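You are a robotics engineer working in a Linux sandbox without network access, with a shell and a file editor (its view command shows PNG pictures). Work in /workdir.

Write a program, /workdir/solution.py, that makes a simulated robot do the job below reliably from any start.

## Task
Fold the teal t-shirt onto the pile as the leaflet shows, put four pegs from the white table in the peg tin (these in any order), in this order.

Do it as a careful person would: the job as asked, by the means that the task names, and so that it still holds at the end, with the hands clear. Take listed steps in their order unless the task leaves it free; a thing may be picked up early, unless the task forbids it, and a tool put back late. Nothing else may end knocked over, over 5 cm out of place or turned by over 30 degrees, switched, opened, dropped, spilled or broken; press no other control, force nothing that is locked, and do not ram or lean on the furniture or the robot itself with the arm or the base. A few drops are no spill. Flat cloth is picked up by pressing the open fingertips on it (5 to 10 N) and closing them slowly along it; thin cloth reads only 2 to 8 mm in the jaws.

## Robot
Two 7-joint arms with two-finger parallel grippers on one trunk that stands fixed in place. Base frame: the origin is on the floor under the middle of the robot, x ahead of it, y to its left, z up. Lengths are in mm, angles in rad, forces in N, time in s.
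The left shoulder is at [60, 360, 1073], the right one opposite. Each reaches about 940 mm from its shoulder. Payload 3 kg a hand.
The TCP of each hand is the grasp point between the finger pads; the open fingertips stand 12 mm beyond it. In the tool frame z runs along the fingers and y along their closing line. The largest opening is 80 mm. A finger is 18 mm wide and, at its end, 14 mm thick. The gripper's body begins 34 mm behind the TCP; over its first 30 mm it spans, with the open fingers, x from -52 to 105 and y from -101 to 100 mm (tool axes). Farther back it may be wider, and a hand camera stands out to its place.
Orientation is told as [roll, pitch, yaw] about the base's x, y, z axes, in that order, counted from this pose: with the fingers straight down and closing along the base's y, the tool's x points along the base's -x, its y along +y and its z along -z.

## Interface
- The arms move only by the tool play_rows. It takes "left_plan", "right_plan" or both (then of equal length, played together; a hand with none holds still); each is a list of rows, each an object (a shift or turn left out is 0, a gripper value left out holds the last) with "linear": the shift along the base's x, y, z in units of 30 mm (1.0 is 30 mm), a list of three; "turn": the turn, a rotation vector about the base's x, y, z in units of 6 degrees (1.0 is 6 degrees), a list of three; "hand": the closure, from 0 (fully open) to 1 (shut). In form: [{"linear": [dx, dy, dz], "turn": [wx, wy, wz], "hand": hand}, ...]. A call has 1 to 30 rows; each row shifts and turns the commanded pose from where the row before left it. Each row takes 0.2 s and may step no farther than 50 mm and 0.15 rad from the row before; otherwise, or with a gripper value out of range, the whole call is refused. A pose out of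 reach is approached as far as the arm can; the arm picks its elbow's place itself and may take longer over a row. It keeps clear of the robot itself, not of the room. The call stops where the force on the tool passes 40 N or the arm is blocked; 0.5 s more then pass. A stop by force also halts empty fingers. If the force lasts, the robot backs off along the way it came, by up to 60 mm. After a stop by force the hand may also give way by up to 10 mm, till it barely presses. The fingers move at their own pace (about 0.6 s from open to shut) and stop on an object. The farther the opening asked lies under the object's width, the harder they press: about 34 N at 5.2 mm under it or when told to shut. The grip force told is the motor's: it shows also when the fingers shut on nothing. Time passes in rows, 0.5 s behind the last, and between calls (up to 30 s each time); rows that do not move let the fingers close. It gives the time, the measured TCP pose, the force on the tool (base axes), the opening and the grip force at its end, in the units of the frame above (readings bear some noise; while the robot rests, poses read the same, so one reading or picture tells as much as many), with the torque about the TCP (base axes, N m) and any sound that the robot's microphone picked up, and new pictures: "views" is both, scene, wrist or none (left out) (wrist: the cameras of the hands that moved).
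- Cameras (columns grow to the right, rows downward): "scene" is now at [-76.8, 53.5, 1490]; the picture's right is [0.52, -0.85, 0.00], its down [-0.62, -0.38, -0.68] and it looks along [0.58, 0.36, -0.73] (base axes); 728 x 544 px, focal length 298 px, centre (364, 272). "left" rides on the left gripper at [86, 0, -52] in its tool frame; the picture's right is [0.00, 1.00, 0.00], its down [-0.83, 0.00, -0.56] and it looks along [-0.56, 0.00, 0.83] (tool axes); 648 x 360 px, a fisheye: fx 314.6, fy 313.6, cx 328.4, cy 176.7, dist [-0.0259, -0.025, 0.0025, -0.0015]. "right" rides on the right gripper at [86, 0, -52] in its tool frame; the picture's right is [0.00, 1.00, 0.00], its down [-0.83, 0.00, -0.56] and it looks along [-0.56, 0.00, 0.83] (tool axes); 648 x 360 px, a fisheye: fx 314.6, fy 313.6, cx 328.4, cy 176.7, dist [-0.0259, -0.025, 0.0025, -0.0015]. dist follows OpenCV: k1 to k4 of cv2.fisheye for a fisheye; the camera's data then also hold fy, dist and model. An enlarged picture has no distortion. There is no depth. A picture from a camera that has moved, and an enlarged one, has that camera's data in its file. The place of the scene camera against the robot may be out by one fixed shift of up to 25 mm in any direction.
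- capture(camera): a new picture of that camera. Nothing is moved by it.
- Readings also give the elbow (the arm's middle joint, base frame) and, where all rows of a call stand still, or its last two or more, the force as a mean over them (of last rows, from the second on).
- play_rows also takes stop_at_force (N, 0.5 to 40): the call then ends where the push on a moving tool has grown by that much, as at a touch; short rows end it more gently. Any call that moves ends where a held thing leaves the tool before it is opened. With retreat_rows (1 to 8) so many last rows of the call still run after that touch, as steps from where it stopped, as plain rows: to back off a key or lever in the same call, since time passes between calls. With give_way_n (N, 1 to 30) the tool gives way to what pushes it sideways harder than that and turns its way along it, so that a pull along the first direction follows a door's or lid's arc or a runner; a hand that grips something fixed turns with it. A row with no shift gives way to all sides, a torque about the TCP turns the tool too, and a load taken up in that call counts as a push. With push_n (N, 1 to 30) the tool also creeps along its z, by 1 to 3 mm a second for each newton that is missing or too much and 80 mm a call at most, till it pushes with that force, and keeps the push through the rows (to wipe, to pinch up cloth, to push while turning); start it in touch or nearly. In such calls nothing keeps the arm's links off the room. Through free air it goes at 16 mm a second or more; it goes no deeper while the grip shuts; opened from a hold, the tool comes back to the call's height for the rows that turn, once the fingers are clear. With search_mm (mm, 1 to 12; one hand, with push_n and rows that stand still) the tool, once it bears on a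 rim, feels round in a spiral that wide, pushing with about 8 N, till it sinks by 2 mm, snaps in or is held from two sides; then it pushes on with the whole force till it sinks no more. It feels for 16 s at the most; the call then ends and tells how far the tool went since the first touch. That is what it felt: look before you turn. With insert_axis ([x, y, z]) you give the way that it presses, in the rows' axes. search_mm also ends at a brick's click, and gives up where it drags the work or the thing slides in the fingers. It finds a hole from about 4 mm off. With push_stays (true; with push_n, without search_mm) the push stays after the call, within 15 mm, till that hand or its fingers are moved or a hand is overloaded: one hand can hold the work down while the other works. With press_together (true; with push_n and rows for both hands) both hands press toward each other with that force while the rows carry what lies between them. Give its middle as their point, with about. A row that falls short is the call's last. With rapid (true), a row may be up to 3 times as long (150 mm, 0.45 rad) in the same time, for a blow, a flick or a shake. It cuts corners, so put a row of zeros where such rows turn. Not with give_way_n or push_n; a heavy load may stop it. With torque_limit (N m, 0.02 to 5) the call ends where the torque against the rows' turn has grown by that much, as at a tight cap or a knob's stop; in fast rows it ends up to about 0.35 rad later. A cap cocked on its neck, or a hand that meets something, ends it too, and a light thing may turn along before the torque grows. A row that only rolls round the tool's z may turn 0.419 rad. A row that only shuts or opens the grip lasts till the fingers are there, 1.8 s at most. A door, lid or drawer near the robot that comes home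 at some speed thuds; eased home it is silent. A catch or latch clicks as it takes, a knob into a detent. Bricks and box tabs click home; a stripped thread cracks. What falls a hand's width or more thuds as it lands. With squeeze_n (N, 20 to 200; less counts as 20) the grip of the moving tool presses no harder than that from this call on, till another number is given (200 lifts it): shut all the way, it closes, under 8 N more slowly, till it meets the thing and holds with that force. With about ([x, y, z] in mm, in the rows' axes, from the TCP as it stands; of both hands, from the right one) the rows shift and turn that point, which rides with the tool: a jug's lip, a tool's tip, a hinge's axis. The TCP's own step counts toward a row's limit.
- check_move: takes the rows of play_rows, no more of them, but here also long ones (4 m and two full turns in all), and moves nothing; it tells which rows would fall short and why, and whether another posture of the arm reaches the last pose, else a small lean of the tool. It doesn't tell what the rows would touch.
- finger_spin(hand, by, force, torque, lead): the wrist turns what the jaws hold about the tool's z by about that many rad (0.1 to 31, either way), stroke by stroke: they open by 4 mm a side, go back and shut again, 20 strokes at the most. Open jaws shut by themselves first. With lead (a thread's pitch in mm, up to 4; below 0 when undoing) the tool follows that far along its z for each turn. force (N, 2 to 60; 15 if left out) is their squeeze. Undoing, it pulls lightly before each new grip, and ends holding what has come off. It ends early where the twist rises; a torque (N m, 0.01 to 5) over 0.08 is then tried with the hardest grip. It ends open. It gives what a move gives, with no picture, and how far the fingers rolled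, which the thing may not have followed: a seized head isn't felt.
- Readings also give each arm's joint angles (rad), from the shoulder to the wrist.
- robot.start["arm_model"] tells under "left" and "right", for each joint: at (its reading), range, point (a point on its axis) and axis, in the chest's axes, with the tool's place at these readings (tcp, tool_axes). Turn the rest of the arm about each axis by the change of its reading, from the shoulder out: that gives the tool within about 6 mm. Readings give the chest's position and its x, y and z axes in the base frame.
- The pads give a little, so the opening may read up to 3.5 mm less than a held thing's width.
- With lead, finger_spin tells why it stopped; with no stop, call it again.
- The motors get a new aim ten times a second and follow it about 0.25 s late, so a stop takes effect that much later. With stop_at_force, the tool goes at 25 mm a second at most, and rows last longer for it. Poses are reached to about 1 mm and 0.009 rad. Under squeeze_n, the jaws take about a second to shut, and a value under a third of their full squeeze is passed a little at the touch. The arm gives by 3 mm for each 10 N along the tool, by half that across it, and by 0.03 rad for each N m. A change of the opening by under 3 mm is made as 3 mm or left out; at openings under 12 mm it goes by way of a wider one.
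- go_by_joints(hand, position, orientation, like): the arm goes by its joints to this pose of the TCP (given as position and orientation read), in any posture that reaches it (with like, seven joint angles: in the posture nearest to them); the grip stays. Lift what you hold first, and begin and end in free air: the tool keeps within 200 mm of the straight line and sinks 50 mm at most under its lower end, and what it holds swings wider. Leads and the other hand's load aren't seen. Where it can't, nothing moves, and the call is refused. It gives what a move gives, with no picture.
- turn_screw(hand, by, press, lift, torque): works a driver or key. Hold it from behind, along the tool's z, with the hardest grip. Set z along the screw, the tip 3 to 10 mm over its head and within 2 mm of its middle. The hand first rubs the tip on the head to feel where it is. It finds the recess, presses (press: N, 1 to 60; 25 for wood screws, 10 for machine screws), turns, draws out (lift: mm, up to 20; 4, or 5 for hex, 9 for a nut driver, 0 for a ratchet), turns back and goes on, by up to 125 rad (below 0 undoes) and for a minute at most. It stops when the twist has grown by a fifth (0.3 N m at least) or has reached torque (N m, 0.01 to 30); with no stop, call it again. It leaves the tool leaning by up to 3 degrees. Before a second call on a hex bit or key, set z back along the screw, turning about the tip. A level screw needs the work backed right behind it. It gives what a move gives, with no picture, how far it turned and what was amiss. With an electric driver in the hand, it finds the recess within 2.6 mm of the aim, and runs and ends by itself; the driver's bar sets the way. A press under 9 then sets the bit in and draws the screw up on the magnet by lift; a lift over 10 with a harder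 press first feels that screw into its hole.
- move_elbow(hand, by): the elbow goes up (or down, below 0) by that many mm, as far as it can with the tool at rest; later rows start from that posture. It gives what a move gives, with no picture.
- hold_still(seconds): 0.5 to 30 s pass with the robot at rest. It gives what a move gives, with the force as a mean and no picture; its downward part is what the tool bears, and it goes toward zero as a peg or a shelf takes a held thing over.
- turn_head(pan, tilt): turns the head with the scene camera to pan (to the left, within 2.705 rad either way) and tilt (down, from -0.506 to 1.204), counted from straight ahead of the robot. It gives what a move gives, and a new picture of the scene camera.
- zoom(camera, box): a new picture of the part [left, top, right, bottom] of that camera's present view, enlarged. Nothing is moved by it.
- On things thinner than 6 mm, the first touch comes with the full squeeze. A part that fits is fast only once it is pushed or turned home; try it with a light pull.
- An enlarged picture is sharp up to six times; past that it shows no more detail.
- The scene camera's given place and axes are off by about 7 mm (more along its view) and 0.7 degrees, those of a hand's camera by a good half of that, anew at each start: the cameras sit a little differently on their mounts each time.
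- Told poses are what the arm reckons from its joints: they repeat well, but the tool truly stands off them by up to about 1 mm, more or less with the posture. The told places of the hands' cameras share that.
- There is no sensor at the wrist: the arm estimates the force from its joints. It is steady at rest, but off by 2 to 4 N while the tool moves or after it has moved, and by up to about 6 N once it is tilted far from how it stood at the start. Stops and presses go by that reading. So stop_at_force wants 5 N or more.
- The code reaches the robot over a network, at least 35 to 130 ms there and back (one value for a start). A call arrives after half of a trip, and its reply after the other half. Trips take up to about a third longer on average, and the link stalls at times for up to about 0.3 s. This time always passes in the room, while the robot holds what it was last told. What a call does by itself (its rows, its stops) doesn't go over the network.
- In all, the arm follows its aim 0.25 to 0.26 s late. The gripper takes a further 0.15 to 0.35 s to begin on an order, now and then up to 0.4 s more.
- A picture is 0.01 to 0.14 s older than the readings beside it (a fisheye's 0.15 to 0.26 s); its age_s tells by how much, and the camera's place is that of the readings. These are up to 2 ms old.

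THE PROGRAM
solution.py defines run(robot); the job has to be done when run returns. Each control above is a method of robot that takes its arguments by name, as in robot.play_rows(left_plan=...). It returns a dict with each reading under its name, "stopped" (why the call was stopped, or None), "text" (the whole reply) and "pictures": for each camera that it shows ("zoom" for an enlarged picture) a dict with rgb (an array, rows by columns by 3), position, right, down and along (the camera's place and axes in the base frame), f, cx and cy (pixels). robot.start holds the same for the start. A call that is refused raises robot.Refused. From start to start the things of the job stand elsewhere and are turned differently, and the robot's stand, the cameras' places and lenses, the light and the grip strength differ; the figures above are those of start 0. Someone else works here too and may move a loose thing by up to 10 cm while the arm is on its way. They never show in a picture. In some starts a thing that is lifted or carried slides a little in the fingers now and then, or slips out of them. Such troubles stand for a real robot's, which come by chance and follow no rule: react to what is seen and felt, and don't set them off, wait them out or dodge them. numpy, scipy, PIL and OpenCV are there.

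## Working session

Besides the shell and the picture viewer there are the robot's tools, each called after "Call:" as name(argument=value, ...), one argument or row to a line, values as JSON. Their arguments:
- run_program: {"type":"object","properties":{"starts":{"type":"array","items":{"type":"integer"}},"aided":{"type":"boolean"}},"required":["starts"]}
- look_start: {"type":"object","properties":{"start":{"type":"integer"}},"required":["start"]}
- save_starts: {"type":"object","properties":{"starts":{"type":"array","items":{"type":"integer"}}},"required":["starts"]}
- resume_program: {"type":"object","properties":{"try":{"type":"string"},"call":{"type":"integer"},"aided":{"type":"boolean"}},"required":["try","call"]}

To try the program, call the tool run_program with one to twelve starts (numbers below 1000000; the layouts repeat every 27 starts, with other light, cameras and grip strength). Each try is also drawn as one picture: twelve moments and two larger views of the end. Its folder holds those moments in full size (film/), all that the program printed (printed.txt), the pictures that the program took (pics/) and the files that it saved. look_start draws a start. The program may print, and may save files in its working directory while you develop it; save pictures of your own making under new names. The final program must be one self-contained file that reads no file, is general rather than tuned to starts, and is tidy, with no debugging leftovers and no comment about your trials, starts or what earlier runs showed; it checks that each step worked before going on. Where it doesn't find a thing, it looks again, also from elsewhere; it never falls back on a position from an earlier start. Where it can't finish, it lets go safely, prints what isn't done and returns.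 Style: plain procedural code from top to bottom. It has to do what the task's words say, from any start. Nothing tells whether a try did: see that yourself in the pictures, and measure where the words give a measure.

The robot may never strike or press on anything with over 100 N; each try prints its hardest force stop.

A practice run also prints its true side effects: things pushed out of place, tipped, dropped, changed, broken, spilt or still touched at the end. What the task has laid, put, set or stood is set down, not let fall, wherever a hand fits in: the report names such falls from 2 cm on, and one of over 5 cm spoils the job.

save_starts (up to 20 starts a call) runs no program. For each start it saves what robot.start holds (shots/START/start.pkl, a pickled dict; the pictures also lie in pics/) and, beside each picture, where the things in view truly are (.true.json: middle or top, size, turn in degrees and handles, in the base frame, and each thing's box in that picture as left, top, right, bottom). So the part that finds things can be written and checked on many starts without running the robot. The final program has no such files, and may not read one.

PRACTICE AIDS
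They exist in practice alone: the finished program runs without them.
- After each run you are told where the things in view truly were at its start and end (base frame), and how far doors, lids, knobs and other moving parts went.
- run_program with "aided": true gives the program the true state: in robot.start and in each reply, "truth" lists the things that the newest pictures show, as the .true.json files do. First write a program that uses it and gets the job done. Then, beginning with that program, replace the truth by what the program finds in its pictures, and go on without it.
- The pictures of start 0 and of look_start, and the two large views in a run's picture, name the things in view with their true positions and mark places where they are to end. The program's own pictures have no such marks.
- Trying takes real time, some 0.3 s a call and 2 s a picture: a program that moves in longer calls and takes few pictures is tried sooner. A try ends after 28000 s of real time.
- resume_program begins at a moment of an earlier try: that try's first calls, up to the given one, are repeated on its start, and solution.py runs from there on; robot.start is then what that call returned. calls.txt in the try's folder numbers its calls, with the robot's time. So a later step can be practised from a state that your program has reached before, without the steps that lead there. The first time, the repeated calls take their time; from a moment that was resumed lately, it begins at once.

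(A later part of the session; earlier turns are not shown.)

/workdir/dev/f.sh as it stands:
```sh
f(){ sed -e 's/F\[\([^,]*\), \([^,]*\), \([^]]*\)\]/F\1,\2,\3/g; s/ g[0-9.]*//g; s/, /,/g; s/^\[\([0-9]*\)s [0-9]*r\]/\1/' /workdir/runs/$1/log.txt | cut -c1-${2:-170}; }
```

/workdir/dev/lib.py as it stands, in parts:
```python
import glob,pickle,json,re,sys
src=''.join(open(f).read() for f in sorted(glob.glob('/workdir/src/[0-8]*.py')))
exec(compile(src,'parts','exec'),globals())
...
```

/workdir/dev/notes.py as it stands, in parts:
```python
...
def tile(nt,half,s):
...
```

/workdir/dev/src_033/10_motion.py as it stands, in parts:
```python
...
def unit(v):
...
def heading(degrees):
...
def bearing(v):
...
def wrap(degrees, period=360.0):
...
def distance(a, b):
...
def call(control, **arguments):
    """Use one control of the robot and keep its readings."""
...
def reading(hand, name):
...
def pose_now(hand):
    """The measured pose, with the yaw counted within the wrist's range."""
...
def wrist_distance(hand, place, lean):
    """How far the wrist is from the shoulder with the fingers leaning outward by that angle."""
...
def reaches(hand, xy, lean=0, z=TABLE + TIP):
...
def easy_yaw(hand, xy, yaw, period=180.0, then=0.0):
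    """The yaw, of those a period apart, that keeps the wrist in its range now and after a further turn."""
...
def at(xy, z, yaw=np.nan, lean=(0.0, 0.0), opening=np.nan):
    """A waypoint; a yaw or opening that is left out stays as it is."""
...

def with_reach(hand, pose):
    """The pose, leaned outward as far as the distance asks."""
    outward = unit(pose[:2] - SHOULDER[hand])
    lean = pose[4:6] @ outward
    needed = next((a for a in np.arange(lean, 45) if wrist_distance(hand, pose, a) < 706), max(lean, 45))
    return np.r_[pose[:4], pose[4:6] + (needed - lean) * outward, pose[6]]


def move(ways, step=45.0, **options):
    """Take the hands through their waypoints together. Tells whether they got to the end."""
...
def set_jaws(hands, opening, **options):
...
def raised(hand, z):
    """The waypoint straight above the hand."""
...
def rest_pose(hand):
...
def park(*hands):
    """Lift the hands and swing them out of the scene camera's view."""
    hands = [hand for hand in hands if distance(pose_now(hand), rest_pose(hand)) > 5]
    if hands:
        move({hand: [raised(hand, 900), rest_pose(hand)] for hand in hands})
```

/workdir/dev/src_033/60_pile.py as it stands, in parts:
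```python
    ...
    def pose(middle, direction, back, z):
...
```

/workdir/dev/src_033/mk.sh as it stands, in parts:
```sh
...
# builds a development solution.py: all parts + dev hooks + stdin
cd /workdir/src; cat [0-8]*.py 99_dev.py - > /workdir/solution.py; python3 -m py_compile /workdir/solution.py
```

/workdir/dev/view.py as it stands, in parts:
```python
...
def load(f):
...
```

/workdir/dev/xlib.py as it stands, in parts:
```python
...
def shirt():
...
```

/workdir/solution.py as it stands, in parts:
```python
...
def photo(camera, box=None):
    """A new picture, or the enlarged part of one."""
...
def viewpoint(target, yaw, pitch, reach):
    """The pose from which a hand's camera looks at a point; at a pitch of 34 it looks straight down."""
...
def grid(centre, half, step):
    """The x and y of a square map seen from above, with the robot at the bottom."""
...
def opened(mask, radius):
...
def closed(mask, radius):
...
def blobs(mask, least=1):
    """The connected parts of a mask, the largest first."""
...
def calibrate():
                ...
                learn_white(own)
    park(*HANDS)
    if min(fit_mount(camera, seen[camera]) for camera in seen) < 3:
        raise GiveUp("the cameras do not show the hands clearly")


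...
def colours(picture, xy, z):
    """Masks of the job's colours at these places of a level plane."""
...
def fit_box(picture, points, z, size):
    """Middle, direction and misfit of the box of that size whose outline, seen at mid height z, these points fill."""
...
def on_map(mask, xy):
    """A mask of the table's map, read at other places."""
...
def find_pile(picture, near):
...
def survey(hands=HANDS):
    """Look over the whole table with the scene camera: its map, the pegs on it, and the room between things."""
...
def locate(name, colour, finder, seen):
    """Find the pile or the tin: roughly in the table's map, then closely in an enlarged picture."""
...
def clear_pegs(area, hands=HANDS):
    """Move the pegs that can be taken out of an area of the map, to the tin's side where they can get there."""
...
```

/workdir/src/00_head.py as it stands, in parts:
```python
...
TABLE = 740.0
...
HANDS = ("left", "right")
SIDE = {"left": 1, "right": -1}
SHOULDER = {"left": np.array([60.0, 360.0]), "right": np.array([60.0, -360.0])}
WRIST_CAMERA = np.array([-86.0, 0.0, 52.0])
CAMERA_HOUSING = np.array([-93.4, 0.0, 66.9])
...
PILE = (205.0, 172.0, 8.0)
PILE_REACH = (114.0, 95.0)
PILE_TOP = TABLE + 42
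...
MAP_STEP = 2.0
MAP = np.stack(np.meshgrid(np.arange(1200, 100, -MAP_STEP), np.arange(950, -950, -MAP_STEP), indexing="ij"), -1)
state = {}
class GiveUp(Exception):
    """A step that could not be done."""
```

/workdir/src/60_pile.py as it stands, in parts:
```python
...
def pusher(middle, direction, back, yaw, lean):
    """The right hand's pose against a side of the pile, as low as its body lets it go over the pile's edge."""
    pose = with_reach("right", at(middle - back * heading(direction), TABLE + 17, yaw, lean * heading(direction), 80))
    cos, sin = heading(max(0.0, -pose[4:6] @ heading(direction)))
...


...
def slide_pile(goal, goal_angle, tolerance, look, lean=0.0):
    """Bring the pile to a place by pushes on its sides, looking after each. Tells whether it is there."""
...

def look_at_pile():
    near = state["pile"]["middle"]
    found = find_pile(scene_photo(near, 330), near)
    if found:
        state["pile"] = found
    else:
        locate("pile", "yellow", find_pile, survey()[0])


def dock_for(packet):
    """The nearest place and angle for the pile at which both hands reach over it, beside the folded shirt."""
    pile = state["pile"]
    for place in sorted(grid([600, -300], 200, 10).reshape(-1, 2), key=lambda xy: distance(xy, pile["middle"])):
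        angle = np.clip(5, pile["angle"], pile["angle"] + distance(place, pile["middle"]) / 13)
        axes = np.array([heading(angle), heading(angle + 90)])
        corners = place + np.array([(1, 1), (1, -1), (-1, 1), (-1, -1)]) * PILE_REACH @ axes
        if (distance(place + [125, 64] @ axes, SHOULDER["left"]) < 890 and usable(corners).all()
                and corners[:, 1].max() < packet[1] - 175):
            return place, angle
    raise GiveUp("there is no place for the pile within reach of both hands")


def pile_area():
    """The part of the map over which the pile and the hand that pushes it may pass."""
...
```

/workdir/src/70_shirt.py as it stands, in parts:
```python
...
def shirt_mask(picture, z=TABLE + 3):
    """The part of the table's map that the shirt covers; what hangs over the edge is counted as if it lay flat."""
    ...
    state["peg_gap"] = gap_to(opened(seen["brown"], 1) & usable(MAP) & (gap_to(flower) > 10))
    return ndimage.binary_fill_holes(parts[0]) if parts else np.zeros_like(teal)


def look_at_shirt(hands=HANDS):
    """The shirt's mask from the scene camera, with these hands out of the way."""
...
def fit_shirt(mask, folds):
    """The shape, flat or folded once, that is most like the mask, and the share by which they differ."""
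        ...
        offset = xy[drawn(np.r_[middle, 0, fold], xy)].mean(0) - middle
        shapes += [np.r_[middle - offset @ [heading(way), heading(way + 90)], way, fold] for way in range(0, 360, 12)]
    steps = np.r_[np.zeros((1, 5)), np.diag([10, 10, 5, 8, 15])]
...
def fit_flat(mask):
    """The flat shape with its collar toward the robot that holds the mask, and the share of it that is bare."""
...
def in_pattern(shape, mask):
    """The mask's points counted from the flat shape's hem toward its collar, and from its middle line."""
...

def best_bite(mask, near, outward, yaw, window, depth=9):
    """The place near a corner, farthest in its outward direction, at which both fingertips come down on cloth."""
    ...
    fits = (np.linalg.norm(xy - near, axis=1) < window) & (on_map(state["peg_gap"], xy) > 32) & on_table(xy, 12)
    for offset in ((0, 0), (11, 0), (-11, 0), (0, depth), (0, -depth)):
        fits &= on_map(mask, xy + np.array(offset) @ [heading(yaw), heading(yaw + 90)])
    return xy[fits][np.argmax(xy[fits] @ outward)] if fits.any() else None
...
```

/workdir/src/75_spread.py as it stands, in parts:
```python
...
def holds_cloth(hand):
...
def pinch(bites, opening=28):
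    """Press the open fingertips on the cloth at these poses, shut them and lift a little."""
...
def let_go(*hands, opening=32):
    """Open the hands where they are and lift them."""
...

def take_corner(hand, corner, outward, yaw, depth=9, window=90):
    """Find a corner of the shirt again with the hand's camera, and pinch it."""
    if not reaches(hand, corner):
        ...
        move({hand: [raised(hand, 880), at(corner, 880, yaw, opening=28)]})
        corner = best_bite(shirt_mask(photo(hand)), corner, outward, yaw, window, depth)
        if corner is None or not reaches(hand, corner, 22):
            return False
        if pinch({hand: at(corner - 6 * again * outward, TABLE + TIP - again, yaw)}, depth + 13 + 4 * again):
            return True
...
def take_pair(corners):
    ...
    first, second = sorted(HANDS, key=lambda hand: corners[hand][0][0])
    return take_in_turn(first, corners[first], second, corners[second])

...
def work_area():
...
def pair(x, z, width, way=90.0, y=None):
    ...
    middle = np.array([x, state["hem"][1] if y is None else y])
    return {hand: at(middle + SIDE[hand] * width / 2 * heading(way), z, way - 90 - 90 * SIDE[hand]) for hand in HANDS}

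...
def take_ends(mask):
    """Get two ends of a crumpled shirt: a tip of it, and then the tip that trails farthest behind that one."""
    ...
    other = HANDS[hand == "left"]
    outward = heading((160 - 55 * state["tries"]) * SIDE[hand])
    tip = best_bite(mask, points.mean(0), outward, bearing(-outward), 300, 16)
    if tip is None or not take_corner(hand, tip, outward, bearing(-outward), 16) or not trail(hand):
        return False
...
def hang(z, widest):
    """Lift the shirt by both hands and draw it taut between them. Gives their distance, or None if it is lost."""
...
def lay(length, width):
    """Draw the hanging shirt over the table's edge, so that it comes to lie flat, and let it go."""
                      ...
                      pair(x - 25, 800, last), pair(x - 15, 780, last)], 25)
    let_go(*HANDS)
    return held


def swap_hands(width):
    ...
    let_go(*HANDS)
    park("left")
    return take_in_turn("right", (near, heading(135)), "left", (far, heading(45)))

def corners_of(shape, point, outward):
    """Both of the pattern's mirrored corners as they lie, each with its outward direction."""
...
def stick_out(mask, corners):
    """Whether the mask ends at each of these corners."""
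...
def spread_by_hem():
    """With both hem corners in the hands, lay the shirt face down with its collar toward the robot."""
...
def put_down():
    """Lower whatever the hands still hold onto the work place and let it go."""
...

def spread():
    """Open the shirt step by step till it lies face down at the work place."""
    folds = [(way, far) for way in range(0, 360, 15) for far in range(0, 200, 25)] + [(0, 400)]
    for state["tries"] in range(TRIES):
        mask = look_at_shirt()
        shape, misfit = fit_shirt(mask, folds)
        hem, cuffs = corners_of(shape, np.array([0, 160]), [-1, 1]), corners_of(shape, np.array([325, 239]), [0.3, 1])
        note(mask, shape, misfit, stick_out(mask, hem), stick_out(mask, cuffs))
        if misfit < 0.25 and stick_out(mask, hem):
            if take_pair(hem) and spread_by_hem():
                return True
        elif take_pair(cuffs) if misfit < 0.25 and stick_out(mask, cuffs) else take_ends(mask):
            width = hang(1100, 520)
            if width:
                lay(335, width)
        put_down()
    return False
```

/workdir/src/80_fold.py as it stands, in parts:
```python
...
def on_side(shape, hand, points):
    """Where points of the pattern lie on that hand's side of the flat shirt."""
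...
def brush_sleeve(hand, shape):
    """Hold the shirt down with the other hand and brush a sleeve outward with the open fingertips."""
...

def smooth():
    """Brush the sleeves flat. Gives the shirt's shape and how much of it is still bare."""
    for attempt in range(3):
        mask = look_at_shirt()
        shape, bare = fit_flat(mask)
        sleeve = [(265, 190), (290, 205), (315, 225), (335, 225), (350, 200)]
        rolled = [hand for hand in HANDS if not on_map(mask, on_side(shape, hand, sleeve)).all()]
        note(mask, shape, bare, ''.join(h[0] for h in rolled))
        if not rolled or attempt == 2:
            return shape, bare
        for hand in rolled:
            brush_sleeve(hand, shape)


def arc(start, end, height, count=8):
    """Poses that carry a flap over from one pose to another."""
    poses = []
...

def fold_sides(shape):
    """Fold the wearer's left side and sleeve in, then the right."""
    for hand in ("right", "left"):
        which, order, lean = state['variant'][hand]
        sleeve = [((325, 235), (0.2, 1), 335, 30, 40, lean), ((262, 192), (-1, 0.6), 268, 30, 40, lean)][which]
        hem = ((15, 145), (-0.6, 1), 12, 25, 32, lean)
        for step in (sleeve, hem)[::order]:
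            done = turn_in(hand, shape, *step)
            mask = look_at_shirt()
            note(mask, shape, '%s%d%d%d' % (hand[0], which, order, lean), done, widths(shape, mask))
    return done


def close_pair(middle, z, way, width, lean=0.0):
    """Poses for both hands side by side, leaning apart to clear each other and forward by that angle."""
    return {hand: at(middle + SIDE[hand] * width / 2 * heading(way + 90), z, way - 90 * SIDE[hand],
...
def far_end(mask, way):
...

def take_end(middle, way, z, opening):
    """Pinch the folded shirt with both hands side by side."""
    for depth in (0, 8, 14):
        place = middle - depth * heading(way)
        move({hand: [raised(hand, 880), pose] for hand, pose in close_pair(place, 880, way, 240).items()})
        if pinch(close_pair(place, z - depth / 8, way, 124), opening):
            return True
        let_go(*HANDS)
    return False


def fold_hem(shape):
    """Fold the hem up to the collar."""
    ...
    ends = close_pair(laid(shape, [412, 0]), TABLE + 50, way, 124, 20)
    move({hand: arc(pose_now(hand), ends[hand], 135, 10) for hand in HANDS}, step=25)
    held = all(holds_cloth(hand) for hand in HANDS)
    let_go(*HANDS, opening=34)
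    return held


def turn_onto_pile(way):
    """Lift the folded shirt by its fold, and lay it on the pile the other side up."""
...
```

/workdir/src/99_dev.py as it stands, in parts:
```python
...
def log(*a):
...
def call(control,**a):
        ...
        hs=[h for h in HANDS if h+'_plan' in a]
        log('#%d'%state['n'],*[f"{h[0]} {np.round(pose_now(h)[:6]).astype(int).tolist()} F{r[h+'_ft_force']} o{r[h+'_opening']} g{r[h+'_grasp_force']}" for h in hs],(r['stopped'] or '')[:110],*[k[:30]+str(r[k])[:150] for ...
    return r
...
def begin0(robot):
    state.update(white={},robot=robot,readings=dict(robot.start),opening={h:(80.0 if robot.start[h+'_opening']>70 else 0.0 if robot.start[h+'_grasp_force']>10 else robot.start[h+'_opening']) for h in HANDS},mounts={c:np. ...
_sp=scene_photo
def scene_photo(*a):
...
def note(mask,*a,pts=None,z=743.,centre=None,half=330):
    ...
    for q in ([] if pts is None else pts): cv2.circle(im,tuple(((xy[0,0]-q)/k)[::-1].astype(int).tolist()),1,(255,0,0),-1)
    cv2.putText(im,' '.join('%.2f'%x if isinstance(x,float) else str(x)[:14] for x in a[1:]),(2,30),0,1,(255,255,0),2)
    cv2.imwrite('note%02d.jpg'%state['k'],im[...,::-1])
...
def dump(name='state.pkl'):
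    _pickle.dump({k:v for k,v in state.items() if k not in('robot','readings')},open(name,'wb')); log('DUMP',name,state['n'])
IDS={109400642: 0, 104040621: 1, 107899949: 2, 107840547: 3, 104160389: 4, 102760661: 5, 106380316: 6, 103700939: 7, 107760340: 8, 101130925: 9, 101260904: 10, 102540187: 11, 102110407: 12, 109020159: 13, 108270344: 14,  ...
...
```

```bash
cd /workdir; cp -r src dev/src_035; python3 - <<'E'
import re
def sub(f,a,b,n=1):
    p='/workdir/src/'+f; s=open(p).read(); assert s.count(a)>=1,(f,a); open(p,'w').write(s.replace(a,b) if n==0 else s.replace(a,b,n))
sub('00_head.py','WRIST_CAMERA =','REST_JOINTS = [-0.6, -0.5, 0.0, 2.5, 0.0, 1.0, -0.6]\nWRIST_CAMERA =')
sub('10_motion.py','''    """Lift the hands and swing them out of the scene camera's view."""
    hands = [hand for hand in hands if distance(pose_now(hand), rest_pose(hand)) > 5]
    if hands:
        move({hand: [raised(hand, 900), rest_pose(hand)] for hand in hands})
''','''    """Lift the hands, swing them out of the scene camera's view, and set the elbows upright again."""
    hands = [hand for hand in hands if distance(pose_now(hand), rest_pose(hand)) > 5]
    if hands:
        move({hand: [raised(hand, 900), rest_pose(hand)] for hand in hands})
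    for hand in hands:
        if np.abs(reading(hand, "joint angles") - REST_JOINTS).max() > 0.5:
            log('POSTURE', hand, reading(hand, "joint angles"))
            call("go_by_joints", hand=hand, position=rest_pose(hand)[:3].tolist(), orientation=[0, 0, 0], like=REST_JOINTS)
''')
sub('70_shirt.py','def best_bite(mask, near, outward, yaw, window, depth=9):','def best_bite(mask, near, outward, yaw, window, inset):')
sub('70_shirt.py','((0, 0), (11, 0), (-11, 0), (0, depth), (0, -depth))','np.array([(0, 0), (1, 0), (-1, 0), (0, 1), (0, -1)]) * inset')
sub('70_shirt.py','np.array(offset) @','offset @')
sub('75_spread.py','def take_corner(hand, corner, outward, yaw, depth=9, window=90):\n    """Find a corner of the shirt again with the hand\'s camera, and pinch it."""','def take_corner(hand, corner, outward, yaw, inset=(11, 9), window=90):\n    """Find a corner of the shirt again with the hand\'s camera, and pinch it that far inside its edges."""')
sub('75_spread.py','yaw, window, depth)','yaw, window, inset)')
sub('75_spread.py','depth + 13 + 4 * again','inset[1] + 13 + 4 * again')
sub('75_spread.py','300, 16)','300, (11, 16))')
sub('75_spread.py','bearing(-outward), 16)','bearing(-outward), (11, 16))',0)
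E
grep -n "aside\|pair(" src/75_spread.py | cut -c1-170; python3 - <<'E'
import pickle
d=pickle.load(open('/workdir/shots/1/start.pkl','rb')); print([k for k in d]); print(d['arm_model']['left'])
E
```

```text
43:def take_pair(corners):
58:    """Pinch the nearer corner, draw it aside if it is in the other arm's way, and pinch the farther one."""
62:    aside = 90 * SIDE[first] + np.clip(wrap(bearing(line) - 90 * SIDE[first]), -55, 55)
63:    if abs(wrap(aside - bearing(line))) > 3:
64:        place = far[0] + (np.linalg.norm(line) - 30) * heading(aside)
65:        move({first: [at(place, TABLE + 45, easy_yaw(first, place, aside + 180, 360))]}, step=25)
66:    return take_corner(second, *far, aside) and holds_cloth(first)
88:def pair(x, z, width, way=90.0, y=None):
94:def move_pair(waypoints, step):
136:    if not move_pair([{hand: raised(hand, 800) for hand in HANDS}, pair(x + 40, 950, width), pair(x, z, width)], 35):
141:        if not move_pair([pair(x, z, width)], 10):
155:    held = move_pair([pair(edge - 35, top + 10, width), pair(edge - 40, top - 140, width), pair(edge + 15, top - 190, width),
156:                      pair(edge + 0.38 * (x - edge), (top + TABLE) / 2 - 35, width), pair(x - 140, 870, width),
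157:                      pair(x - 25, 800, last), pair(x - 15, 780, last)], 25)
165:    if not move_pair([pair(x, 1200, width, 140, y - 170), pair(x, 900, width, 160, y + 20), pair(x, 775, width, 180, y + 150)], 30):
214:            if take_pair(hem) and spread_by_hem():
216:        elif take_pair(cuffs) if misfit < 0.25 and stick_out(mask, cuffs) else take_ends(mask):
['stopped', 'text', 'time', 'left_position', 'left_orientation', 'left_ft_force', 'left_wrist_torque', 'left_opening', 'left_grasp_force', 'left_joint angles', 'left_elbow', 'right_position', 'right_orientation', 'right_ft_force', 'right_wrist_torque', 'right_opening', 'right_grasp_force', 'right_joint angles', 'right_elbow', 'chest position', 'chest axes', 'head pan, tilt', 'pictures', 'arm_model']
{'at': [0.09861, -0.1227, 0.09704, 2.23559, 0.01379, 1.0273, 0.18623], 'range': [[-2.86234, 2.86234], [-1.72788, 1.72788], [-2.86234, 2.86234], [0.10472, 3.03687], [-2.86234, 2.86234], [-0.57596, 3.12414], [-3.64774, 2.07694]], 'point': [[60.0, 360.0, 0.0], [60.0, 360.0, 0.0], [21.5, 363.8, 313.6], [101.9, 347.8, 323.7], [466.5, 277.4, 196.0], [466.5, 277.4, 196.0], [553.1, 261.0, 89.0]], 'axis': [[0.0, 0.0, -1.0], [0.0985, 0.9951, 0.0], [0.1217, -0.012, -0.9925], [0.1936, 0.981, 0.0118], [-0.8412, 0.1598, 0.5165], [0.1867, 0.9824, 0.0001], [-0.0007, 0.0, 1.0]], 'slides': [False, False, False, False, False, False, False], 'tcp': [553.1, 261.0, -11.0], 'tool_axes': [[-1.0, 0.0016, -0.0007], [0.0016, 1.0, 0.0], [0.0007, 0.0, -1.0]]}
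```

```bash
cd /workdir; . dev/f.sh; f 034_start4 150 | sed -n '/NOTE 7/,/DUMP hem/p' | head -40; echo; f 034_start14 150 | sed -n '/DUMP sides/,/DUMP hem/p' | head -30; grep -h EDGE runs/034_*/log.txt | cut -c1-150; cd dev; python3 notes.py '034_start4,034_start14,034_start17,034_start5,034_start19' 200 '-8,None'
```

```text
292 NOTE 7 [579.8,4.0,177.9,0.0,400.0] l010 True [[-81.0,-85.0,-88.0,-93.0,-96.0,-106.0,-108.0],[131.0,123.0,115.0,107.0,98.0,92.0,86.0]] {'own_corner
296 #181 l [796,140,881,-2,0,0] F-0.3,1.8,-1.8 o29.2 
301 #183 l [390,599,1099,0,0,0] F1.5,0.6,-3.7 o29.2 
301 NOTE 8 [579.8,4.0,177.9,0.0,400.0] l010 False [[-81.0,-85.0,-88.0,-93.0,-96.0,-106.0,-108.0],[129.0,123.0,115.0,107.0,98.0,92.0,86.0]] {'own_corne
301 DUMP sides.pkl 185
306 #188 l [790,91,880,-92,0,-12] F1.1,0.3,-1.8 o29.2 r [782,-148,880,88,0,12] F-0.6,-1.2,-2.4 o26.0 
308 #189 l [789,72,852,-92,0,-12] F2.2,0.2,-0.3 o29.2 r [783,-110,830,88,0,12] F-0.5,-0.2,-2.0 o29.2  left hand out of reach,approarow 2 (row 2: joint
309 #190 l [788,69,845,-92,0,-12] F2.1,1.3,-1.1 o29.2 r [783,-108,822,88,0,12] F0.3,-0.1,-1.1 o29.2  left hand out of reach,approarow 2 (row 2: joint 
310 #191 l [788,68,843,-92,0,-12] F2.2,1.9,-0.9 o29.2 r [783,-105,814,88,0,12] F0.3,-0.3,-1.2 o29.2  left hand out of reach,approarow 1 (row 1: joint 
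311 #192 l [788,68,843,-92,0,-12] F3.0,2.3,-2.0 o32.0 r [783,-105,813,88,0,12] F0.2,0.1,-1.8 o32.0 
312 #193 l [788,69,880,-92,0,-12] F1.3,1.3,-3.3 o32.0 r [784,-105,880,88,0,12] F-0.2,-1.5,-1.3 o32.0 
313 #194 l [782,91,879,-92,0,-12] F3.2,0.4,-2.1 o32.0 r [773,-148,880,88,1,12] F-0.1,0.5,-0.8 o32.0 
315 #195 l [781,59,836,-92,0,-12] F2.5,-0.4,-2.6 o28.0 r [775,-110,828,88,0,12] F-0.2,-1.7,-0.5 o28.0  left hand out of reach,approarow 2 (row 2: join
317 #196 l [780,57,813,-92,0,-12] F0.1,1.8,-2.3 o28.0 r [775,-101,794,88,0,12] F-0.6,-1.5,-0.8 o28.0  left hand out of reach,approarow 7 (row 7: joint
317 #197 l [779,57,811,-92,0,-12] F1.0,1.7,-2.3 o28.0 r [776,-98,788,88,0,12] F-0.4,-1.7,-0.8 o28.0  left hand out of reach,approarow 1 (row 1: joint 
319 #198 l [780,57,811,-92,0,-12] F1.0,1.7,-2.6 o32.0 r [776,-98,787,88,0,12] F-0.4,-1.7,-1.0 o32.0 
320 #199 l [779,57,881,-92,0,-12] F-0.6,1.4,-3.5 o32.0 r [775,-98,878,88,0,12] F-0.2,-1.3,-1.3 o32.0 
321 #200 l [777,92,879,-92,0,-12] F-0.3,1.9,-0.5 o32.0 r [768,-148,881,88,1,12] F-0.6,-0.4,-1.4 o32.0 
322 #201 l [775,52,826,-92,0,-12] F0.6,0.0,-1.0 o28.0 r [770,-91,803,88,1,12] F-0.1,-1.8,-0.9 o28.0  left hand out of reach,approarow 3 (row 3: joint 
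324 #202 l [774,51,811,-92,0,-12] F0.3,1.6,-1.6 o28.0 r [770,-91,787,88,0,12] F0.5,-0.2,-1.1 o28.0  left hand out of reach,approarow 4 (row 4: joint 1
325 #203 l [774,51,809,-92,0,-12] F0.3,1.6,-2.6 o28.0 r [770,-91,782,88,0,12] F-0.5,0.3,-0.6 o28.0  left hand out of reach,approarow 1 (row 1: joint 1
326 #204 l [774,51,809,-92,0,-12] F0.2,1.6,-2.5 o32.0 r [770,-90,782,88,0,12] F-0.4,0.3,-0.8 o32.0 
327 #205 l [773,51,880,-92,0,-12] F0.6,1.3,-2.4 o32.0 r [769,-91,879,88,0,12] F-0.5,-1.3,-1.5 o32.0 
327 hem False
331 #206 l [390,600,1100,0,0,0] F2.5,0.7,-1.1 o32.0 r [391,-599,1100,0,0,0] F0.7,-0.4,-1.5 o32.0 
331 NOTE 9 [579.8,4.0,177.9,0.0,400.0] {'own_corners': [[815.0,53.0,747.0],[795.0,-122.0,745.0],[490.0,46.0,747.0],[464.0,-18.0,761.0]],'neck': [389.0
331 DUMP hem.pkl 208

298 DUMP sides.pkl 187
303 #190 l [792,117,881,-90,0,-12] F-1.6,-1.7,0.8 o26.0 r [793,-122,882,90,0,12] F-1.7,0.9,2.2 o26.2 
305 #191 l [791,75,820,-90,0,-12] F-2.6,1.3,1.2 o29.1 r [792,-64,805,90,1,11] F-1.8,0.1,5.2 o26.2  left hand out of reach,approarow 3 (row 3: joint 1 
306 #192 l [792,76,815,-90,0,-12] F-2.4,0.2,0.6 o29.1 r [792,-64,794,90,0,12] F-0.6,0.8,3.9 o26.2  left hand out of reach,approarow 2 (row 2: joint 1 
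307 #193 l [790,72,803,-89,0,-12] F-1.4,-0.8,1.3 o29.1 r [793,-64,783,90,0,12] F-1.7,1.0,3.8 o26.2  left hand out of reach,approarow 2 (row 2: joint 1
308 #194 l [790,73,803,-89,0,-12] F-1.4,-0.2,1.6 o31.9 r [793,-64,783,90,0,12] F-1.0,-0.2,2.3 o32.3 
309 #195 l [790,73,880,-89,0,-12] F-1.4,-0.1,-0.5 o31.9 r [792,-64,879,90,0,12] F1.3,3.1,1.1 o32.3 
311 #196 l [784,117,880,-90,0,-12] F0.0,0.7,-0.4 o31.9 r [785,-122,880,90,0,12] F-0.1,1.5,2.2 o32.3 
312 #197 l [784,66,808,-90,0,-12] F-0.4,-1.9,0.2 o27.9 r [784,-64,803,90,0,12] F-0.4,0.7,1.7 o28.3  left hand out of reach,approarow 3 (row 3: joint 1
313 #198 l [783,65,793,-90,0,-12] F0.9,-2.1,0.5 o27.9 r [785,-64,784,90,0,12] F-0.2,-0.2,2.5 o28.3  left hand out of reach,approarow 4 (row 4: joint 1
314 #199 l [783,66,786,-90,0,-12] F-0.9,-1.7,2.0 o27.9 r [784,-64,775,90,0,12] F0.5,1.2,2.8 o28.3  left hand out of reach,approarow 1 (row 1: joint 1,
316 #200 l [783,66,786,-90,0,-12] F-0.7,-2.0,2.1 o31.9 r [784,-64,775,90,0,12] F0.0,2.0,1.6 o32.3 
317 #201 l [782,66,880,-90,0,-12] F-1.7,-2.0,0.3 o31.9 r [783,-64,880,90,0,12] F-0.1,1.6,-0.1 o32.3 
318 #202 l [778,117,880,-90,0,-12] F0.6,-3.1,0.6 o31.9 r [778,-121,880,90,0,12] F-0.6,1.1,2.5 o32.3 
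319 #203 l [778,62,774,-89,0,-12] F-1.3,-2.4,0.2 o27.9 r [779,-64,764,90,0,12] F-0.8,0.7,3.2 o28.3  left hand out of reach,approarow 4 (row 4: joint 1
320 #204 l [776,61,763,-90,0,-12] F-1.4,-1.7,1.9 o27.9 r [778,-65,760,90,0,12] F-1.3,0.2,8.3 o28.3  left hand out of reach,approarow 3 (row 3: joint 1
322 #205 l [776,61,768,-89,0,-12] F-1.7,-1.8,0.5 o27.9 r [778,-64,763,90,0,12] F-1.5,1.9,2.9 o28.3 
323 #206 l [776,61,768,-89,0,-12] F-1.7,-1.6,0.7 o31.9 r [778,-64,762,90,0,12] F-0.6,2.7,1.8 o32.3 
324 #207 l [776,61,768,-89,0,-12] F-1.6,-2.0,1.0 o31.9 r [777,-64,792,90,0,12] F-0.9,1.8,1.6 o32.3  left hand out of reach,approarow 1 (row 1: joint 1
324 hem False
330 #208 l [391,600,1100,0,0,0] F-1.9,-0.6,0.3 o31.9 r [390,-599,1099,0,0,0] F0.7,1.3,-0.3 o32.3 
330 NOTE 9 [563.4,-2.7,180.1,0.0,400.0] {'own_corners': [[793.0,34.0,744.0],[777.0,-58.0,755.0],[461.0,8.0,759.0],[447.0,-28.0,762.0]],'neck': [372.0,
330 DUMP hem.pkl 210
[18s 33r] EDGE [381.0, 0.0] hem [796.0, 30.0] pile [642.3, -339.5] -10.0 tin [951.2, 470.5]
[19s 30r] EDGE [383.0, 0.0] hem [788.0, -40.0] pile [726.8, -391.3] -4.0 tin [814.5, 219.6]
[16s 28r] EDGE [385.0, 0.0] hem [770.0, 0.0] pile [777.8, -318.0] 2.0 tin [891.7, 608.9]
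[21s 31r] EDGE [383.0, 0.0] hem [748.0, 0.0] pile [667.5, -468.1] 27.0 tin [916.1, 456.2]
[18s 30r] EDGE [431.0, 0.0] hem [806.0, 0.0] pile [637.2, -523.1] 13.0 tin [795.9, 406.5]
[19s 34r] EDGE [383.0, 0.0] hem [733.0, 0.0] pile [734.4, -320.6] -4.0 tin [781.8, 494.7]
[21s 36r] EDGE [383.0, 0.0] hem [768.0, 30.0] pile [748.9, -283.8] -31.0 tin [870.6, 606.0]
[18s 33r] EDGE [383.0, 0.0] hem [773.0, -70.0] pile [782.2, -417.7] -32.0 tin [813.0, 179.2]
[20s 33r] EDGE [431.0, 0.0] hem [806.0, 0.0] pile [638.0, -433.1] -16.0 tin [862.0, 346.3]
[17s 29r] EDGE [383.0, 0.0] hem [798.0, 0.0] pile [617.7, -442.6] 0.0 tin [725.0, 501.9]
[18s 32r] EDGE [383.0, 0.0] hem [808.0, 0.0] pile [677.1, -389.6] -21.0 tin [875.6, 497.1]
[18s 33r] EDGE [383.0, 0.0] hem [788.0, 0.0] pile [664.8, -321.8] 14.0 tin [833.2, 379.0]
```

View /tmp/t.png

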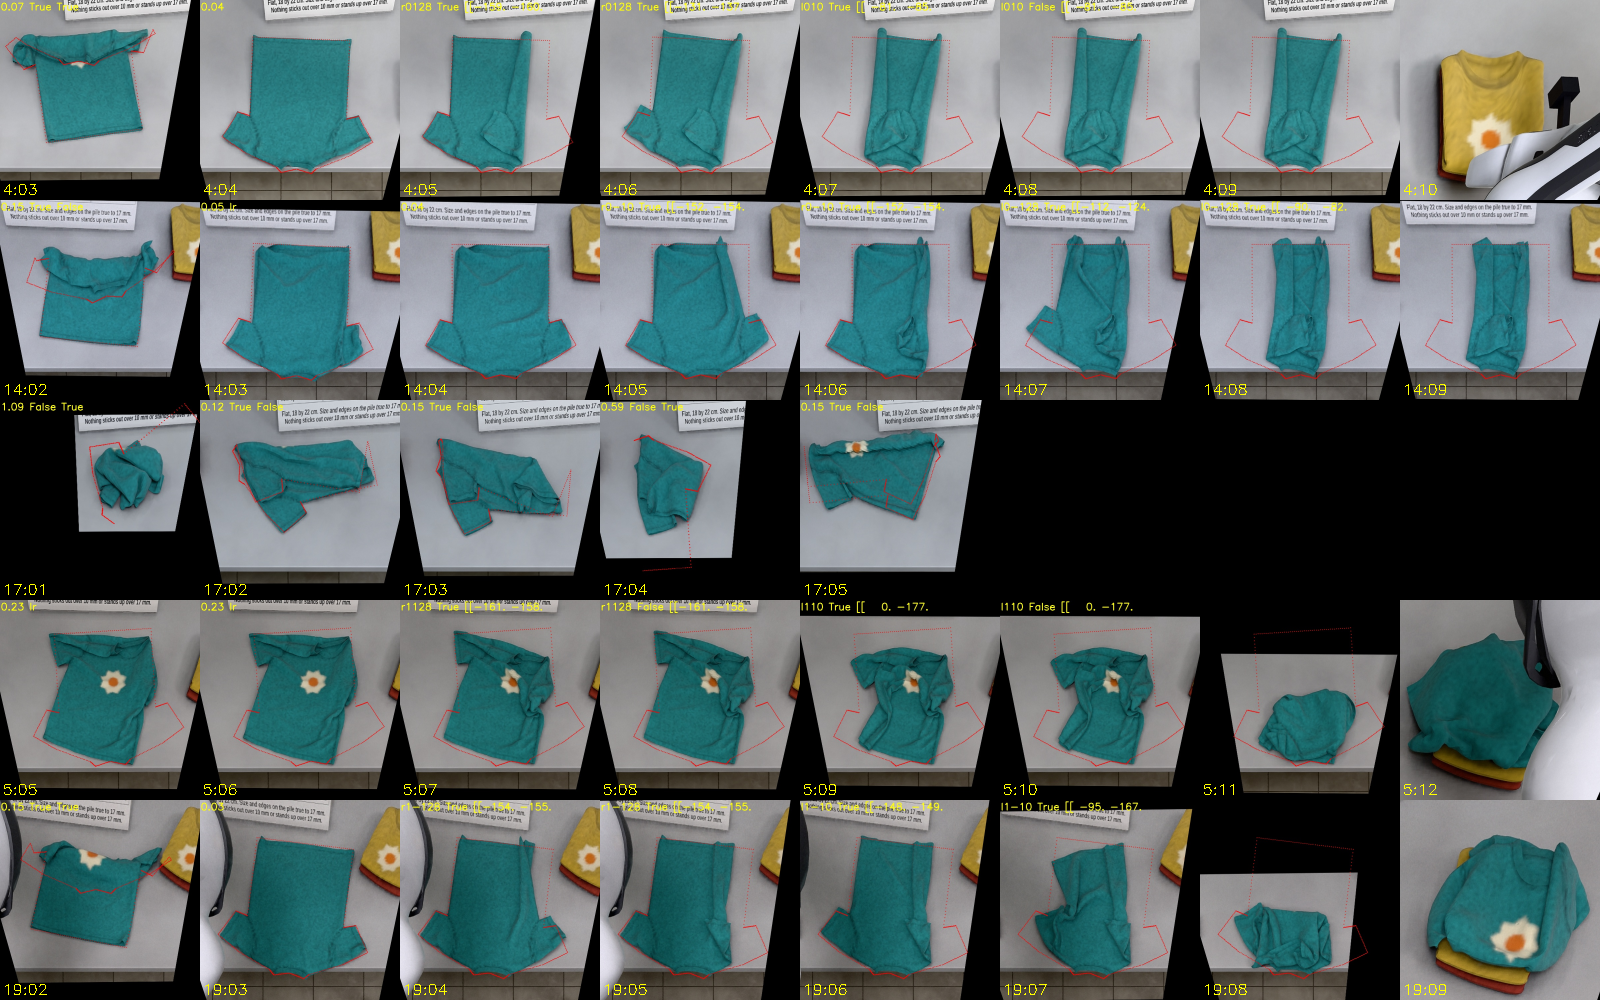

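```bash
cd /workdir; cat > dev/ed.py <<'E'
def sub(f,a,b,n=1):
    p='/workdir/src/'+f; s=open(p).read(); assert s.count(a)>=1,(f,a); open(p,'w').write(s.replace(a,b) if n==0 else s.replace(a,b,n))
def fn(f,name,new):
    """replace a top-level function"""
    import re
    p='/workdir/src/'+f; s=open(p).read()
    m=re.search(r'^def %s\(.*?(?=^def |^# ----|\Z)'%name,s,re.S|re.M); assert m,(f,name)
    tail=s[m.end():]; open(p,'w').write(s[:m.start()]+((new.strip('\n')+('\n\n\n' if tail else '\n')) if new else '')+tail)
def add(f,new):
    p='/workdir/src/'+f; s=open(p).read().rstrip('\n'); open(p,'w').write(s+'\n\n\n'+new.strip('\n')+'\n')
E
cd dev; python3 - <<'E'
from ed import *
sub('10_motion.py','.max() > 0.5:','.max() > 0.3:')
fn('10_motion.py','with_reach','''
def with_reach(hand, pose):
    """The pose, leaned outward as far as the distance asks, with its yaw within the wrist's range."""
    outward = unit(pose[:2] - SHOULDER[hand])
    lean = pose[4:6] @ outward
    needed = next((a for a in np.arange(lean, 45) if wrist_distance(hand, pose, a) < 706), max(lean, 45))
    middle = bearing(outward) - 45 * SIDE[hand]
    return np.r_[pose[:3], np.clip(pose[3], middle - 158, middle + 158), pose[4:6] + (needed - lean) * outward, pose[6]]
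''')
sub('70_shirt.py','''    return ndimage.binary_fill_holes(parts[0])''','''    state["flower"] = flower
    return ndimage.binary_fill_holes(parts[0])''')
fn('75_spread.py','take_pair','''
def take_pair(corners, hem):
    """Pinch two corners, each given with its outward direction: the left one with the left hand."""
    corners = dict(zip(HANDS, sorted(corners, key=lambda corner: -corner[0][1])))
    for hand, other in (HANDS, HANDS[::-1]):
        corner, outward = corners[hand]
        if not reaches(hand, corner - 15 * outward, 15):
            if take_corner(other, corner, outward, bearing(-outward)):
                goal = state["hem"] + [-220, 120 * SIDE[hand]]
                move({other: [raised(other, 800), at(goal, 800), at(goal, 775)]}, step=30)
            return False
    first, second = sorted(HANDS, key=lambda hand: corners[hand][0][0])
    return take_in_turn(first, corners[first], second, corners[second], hem)
''')
fn('75_spread.py','take_in_turn','''
def take_in_turn(first, near, second, far, hem):
    """Pinch the nearer corner, draw it aside if it is in the other arm's way, and pinch the farther one.

    On the hem the jaws shut along its edge, so that no strip of it is left to fold over.
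    """
    line = near[0] - far[0]
    state["twist"] = 90 if hem and np.linalg.norm(line) > 260 else 0
    inset = (7, 11) if state["twist"] else (11, 9)
    if not take_corner(first, *near, bearing(-line) + state["twist"] * SIDE[first], inset):
        return False
    aside = 90 * SIDE[first] + np.clip(wrap(bearing(line) - 90 * SIDE[first]), -55, 55)
    if abs(wrap(aside - bearing(line))) > 3:
        place = far[0] + (np.linalg.norm(line) - 30) * heading(aside)
        move({first: [at(place, TABLE + 45, pose_now(first)[3] + wrap(aside - bearing(line)))]}, step=25)
    return take_corner(second, *far, aside + state["twist"] * SIDE[second], inset) and holds_cloth(first)
''')
sub('75_spread.py','z, way - 90 - 90 * SIDE[hand]) for hand in HANDS}','z, way - 90 + (state["twist"] - 90) * SIDE[hand])\n            for hand in HANDS}')
fn('75_spread.py','move_pair','''
def move_pair(waypoints, step):
    """Take both hands through these pairs of poses. Tells whether they got there and still hold the shirt."""
    arrived = move({hand: [poses[hand] for poses in waypoints] for hand in HANDS}, step)
    return arrived and all(holds_cloth(hand) for hand in HANDS)
''')
sub('75_spread.py','''    outward = heading((160 - 55 * state["tries"]) * SIDE[hand])''','''    outward = heading((160 - 55 * state["tries"]) * SIDE[hand])
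    state["twist"] = 0''')
sub('75_spread.py','''    let_go(*HANDS)
    return held
''','''    if held:
        let_go(*HANDS)
    return held
''')
sub('75_spread.py','''    park("left")
    return take_in_turn("right", (near, heading(135)), "left", (far, heading(45)))''','''    park(*HANDS)
    return take_in_turn("right", (near, heading(135)), "left", (far, heading(45)), True)''')
fn('75_spread.py','spread','''
def spread():
    """Take the next step toward an open shirt. Tells whether it has been laid out by its hem."""
    state["tries"] += 1
    mask = look_at_shirt()
    shape, misfit = fit_shirt(mask, [(way, far) for way in range(0, 360, 15) for far in range(0, 200, 25)] + [(0, 400)])
    hem, cuffs = corners_of(shape, np.array([0, 160]), [-1, 1]), corners_of(shape, np.array([325, 239]), [0.3, 1])
    note(mask, shape, misfit, stick_out(mask, hem), stick_out(mask, cuffs))
    if misfit < 0.25 and stick_out(mask, hem):
        if take_pair(hem, True) and spread_by_hem():
            return True
    elif take_pair(cuffs, False) if misfit < 0.25 and stick_out(mask, cuffs) else take_ends(mask):
        width = hang(1100, 520)
        if width:
            lay(335, width)
    put_down()
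    return False
''')
fn('80_fold.py','smooth','''
def smooth():
    """Brush the sleeves flat. Gives the shirt's shape if it then lies open and face down."""
    for attempt in range(3):
        mask = look_at_shirt()
        shape, bare = fit_flat(mask)
        sleeve = [(265, 190), (290, 205), (315, 225), (335, 225), (350, 200)]
        rolled = [hand for hand in HANDS if not on_map(mask, on_side(shape, hand, sleeve)).all()]
        note(mask, shape, bare, ''.join(h[0] for h in rolled), hemline(shape, mask))
        if bare > 0.15 or np.count_nonzero(state["flower"] & mask) > 500:
            return None
        if not rolled or attempt == 2:
            return shape if bare < 0.06 else None
        for hand in rolled:
            brush_sleeve(hand, shape)
''')
fn('80_fold.py','widths','''
def side_lines(shape, mask):
    """How far the shirt reaches from its middle line to the right hand's side and to the left, from hem to shoulder."""
    points = in_pattern(shape, mask)
    bands = [points[np.abs(points[:, 0] - along) < 15, 1] for along in range(30, 400, 30)]
    return {hand: np.array([(-SIDE[hand] * band).max(initial=0) for band in bands]) for hand in HANDS}
''')
fn('80_fold.py','turn_in','''
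def turn_in(hand, shape, point, outward, along, short, drop):
    """Take the corner of the shirt near a point of the pattern and lay it over the side's fold line."""
    corner, farther = on_side(shape, hand, [point, np.add(point, outward)])
    across = heading(shape[2] - 90 * SIDE[hand])
    if not take_corner(hand, corner, unit(farther - corner), shape[2] - 180, (11, 10), 70):
        return False
    start = pose_now(hand)
    reach = (start[:2] - shape[:2]) @ across
    end = at(on_side(shape, hand, (along, 180 - reach + short)), TABLE + drop, start[3], opening=0)
    log('flap', reach - 90, (start[:2] - shape[:2]) @ heading(shape[2]) + 225)
    held = move({hand: arc(start, end, 0.6 * (reach - 90))}, step=20) and holds_cloth(hand)
    set_jaws([hand], 26)
    move({hand: [at(end[:2] - 15 * across, end[2] + 25), at(end, 880)]}, step=25)
    return held
''')
fn('80_fold.py','fold_sides','''
def fold_sides(shape):
    """Fold the wearer's left side and sleeve in, then the right. Tells whether an even strip is left."""
    for hand in ("right", "left"):
        for corner in (((15, 145), (-0.6, 1), 12, 25, 32), ((325, 235), (0.2, 1), 335, 30, 40)):
            done = turn_in(hand, shape, *corner)
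            mask = look_at_shirt()
            lines = side_lines(shape, mask)
            note(mask, shape, done, lines[hand][::2].astype(int))
        if lines[hand].max() > 125:
            return False
    width = lines["left"] + lines["right"]
    log('width', width.astype(int))
    return 150 < width.min() and width.max() < 215
''')
fn('80_fold.py','take_end','''
def take_end(middle, way, z, opening):
    """Pinch the folded shirt with both hands side by side."""
    for depth in (0, 8, 14):
        place = middle + depth * heading(way) * (1 if z > PILE_TOP else -1)
        move({hand: [raised(hand, 900), pose] for hand, pose in close_pair(place, 900, way, 240).items()})
        if pinch(close_pair(place, z - depth / 8, way, 124), opening):
            return True
        let_go(*HANDS)
        park(*HANDS)
    return False
''')
sub('80_fold.py','''    move({hand: arc(pose_now(hand), ends[hand], 135, 10) for hand in HANDS}, step=25)
    held = all(holds_cloth(hand) for hand in HANDS)
    let_go(*HANDS, opening=34)
    return held
''','''    arcs = zip(*(arc(pose_now(hand), ends[hand], 135, 10) for hand in HANDS))
    held = move_pair([dict(zip(HANDS, poses)) for poses in arcs], 25)
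    let_go(*HANDS, opening=34)
    return held
''')
fn('80_fold.py','turn_onto_pile','')
open('/workdir/src/85_stack.py','w').write('''

# ---------------------------------------------------------------- laying the folded shirt on the pile

def on_pile(along, across=0.0):
    return state["pile"]["middle"] + along * heading(state["pile"]["angle"]) + across * heading(state["pile"]["angle"] + 90)


def drape(lift, shift):
    """Lift the folded shirt by its fold, touch the pile's far edge with its collar and draw it over the pile."""
    def over(along, z, lean, width=126):
        return close_pair(on_pile(along + shift[0], shift[1]), PILE_TOP + z, state["pile"]["angle"], width, lean)

    if not move_pair(lift + [over(125, 250, 10), over(120, 215, 10), over(25, 135, 15), over(-75, 55, 25), over(-110, 36, 25)], 22):
        return False
    set_jaws(HANDS, 30)
    move_pair([over(-137, 70, 25), over(-137, 130, 25, 240)], 25)
    park(*HANDS)
    return True


def overhangs():
    """How far the shirt reaches beyond the pile's far, left, near and right edge, and how well it fills its outline."""
    pile = state["pile"]
    move({"right": [viewpoint([*pile["middle"], PILE_TOP], easy_yaw("right", pile["middle"], pile["angle"] + 180, 360), 34, 340)]})
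    picture = photo("right")
    points = MAP[shirt_mask(picture, PILE_TOP + 15)] - pile["middle"]
    park("right")
    if len(points) < 1000:
        return np.full(4, np.inf), 0.0
    reach = np.percentile(points @ heading(pile["angle"] + np.arange(0, 360, 90)), 97, axis=0) / 0.94
    fill = len(points) * MAP_STEP ** 2 / (reach[0] + reach[2]) / (reach[1] + reach[3])
    state['last'] = picture; note(np.zeros(1, bool), 0, (reach - np.tile(PILE_REACH, 2)).astype(int), fill, centre=pile['middle'], half=170, z=797., pts=[on_pile(i * 114, j * 95) for i in np.linspace(-1, 1, 15) for j in np.linspace(-1, 1, 15) if max(abs(i), abs(j)) == 1])
    return reach - np.tile(PILE_REACH, 2), fill


def turn_onto_pile(way):
    """Lay the folded shirt on the pile the other side up, and again if it is off. Tells whether it lies true."""
    fold = far_end(look_at_shirt(), way)[0]
    if not take_end(fold - 16 * heading(way), way, TABLE + 16, 34):
        return False
    lift = [close_pair(fold - back * heading(way), TABLE + z, way, 126) for back, z in ((20, 70), (80, 200), (100, 290))]
    if not drape(lift, [0, 0]):
        return False
    over, fill = overhangs()
    scene_photo(state['pile']['middle'], 170, 790); note(np.zeros(1, bool), centre=state['pile']['middle'], half=170, z=795.)
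    return np.abs(over).max() < 20
''')
fn('60_pile.py','look_at_pile','''
def look_at_pile():
    near = state["pile"]["middle"]
    found = find_pile(scene_photo(near, 330), near)
    if found:
        state["pile"] = found
    else:
        locate("pile", "yellow", find_pile, survey()[0])


def look_at_full_pile():
    """Find the pile with the teal shirt on it."""
    pile = state["pile"]
    picture, xy = scene_photo(pile["middle"], 360, PILE_TOP), grid(pile["middle"], 420, 2.0)
    seen = colours(picture, xy, TABLE + FULL_PILE[2] / 2)
    parts = blobs(closed(opened((seen["teal"] | seen["yellow"] | seen["red"]) & ~on_map(state["leaflet"], xy), 1), 2), 5000)
    if not parts:
        raise GiveUp("the pile is not in view")
    found = fit_box(picture, xy[max(parts, key=lambda part: np.sum(part & seen["teal"]))], TABLE + FULL_PILE[2] / 2, FULL_PILE)
    state["pile"] = dict(found, angle=pile["angle"] + wrap(found["angle"] - pile["angle"], 90))
''')
sub('00_head.py','PILE_REACH =','FULL_PILE = (212.0, 178.0, 66.0)\nPILE_REACH =')
sub('99_dev.py','TRIES=5','''def hemline(shape,mask):
    p=in_pattern(shape,mask); return np.array([p[np.abs(p[:,1]-v)<8,0].min(initial=99) for v in(-135,-70,0,70,135)]).astype(int)''')
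sub('99_dev.py','''g{r[h+'_grasp_force']}"''','''g{r[h+'_grasp_force']}"+(" J%s"%np.round(r[h+'_joint angles'],1).tolist() if bad or abs(r[h+'_joint angles'][2])>0.6 else "")''')
sub('99_dev.py','state.update(white={},','state.update(white={},tries=-1,twist=0,')
sub('99_dev.py',"str(x)[:14]","str(x)[:22]")
sub('99_dev.py',"(2,30),0,1,","(2,30),0,0.9,")
sub('99_dev.py',"if k not in('robot','readings')}","if k not in('robot','readings','last')}")
E
cd ../src; cat > /tmp/run_full.py <<'E'
def run(robot):
    prep(robot)
    try: job()
    except (GiveUp,robot.Refused) as e: log('GIVEUP',e)
def job():
    clear_pegs(work_area()|pile_area())
    shape=None
    for _ in range(5):
        if spread():
            shape=smooth()
            if shape is not None: break
    if shape is None: return
    state['shape']=shape; dump('smooth.pkl')
    ok=fold_sides(shape); log('sides',ok); dump('sides.pkl')
    ok=fold_hem(shape); log('hem',ok); mask=look_at_shirt(); note(mask,shape); dump('hem.pkl')
    if not ok: return
    home=state['home']=state['pile']; dock=dock_for(MAP[mask].mean(0)); log('dock',dock)
    clear_pegs(pile_area(),['right'])
    log('slid',slide_pile(*dock,15,look_at_pile)); dump('dock.pkl')
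    log('turn',turn_onto_pile(wrap(shape[2]-180))); put_down(); dump('laid.pkl')
    look_at_full_pile(); log('FULL',state['pile'])
    log('back',slide_pile(home['middle'],home['angle'],20,look_at_full_pile,35))
    scene_photo(state['pile']['middle'],170,790); note(mask,centre=state['pile']['middle'],half=170,z=795.); dump()
E
./mk.sh < /tmp/run_full.py; python3 -m pyflakes ../solution.py 2>&1 | head
```

```text
python3.13: No module named pyflakes
```

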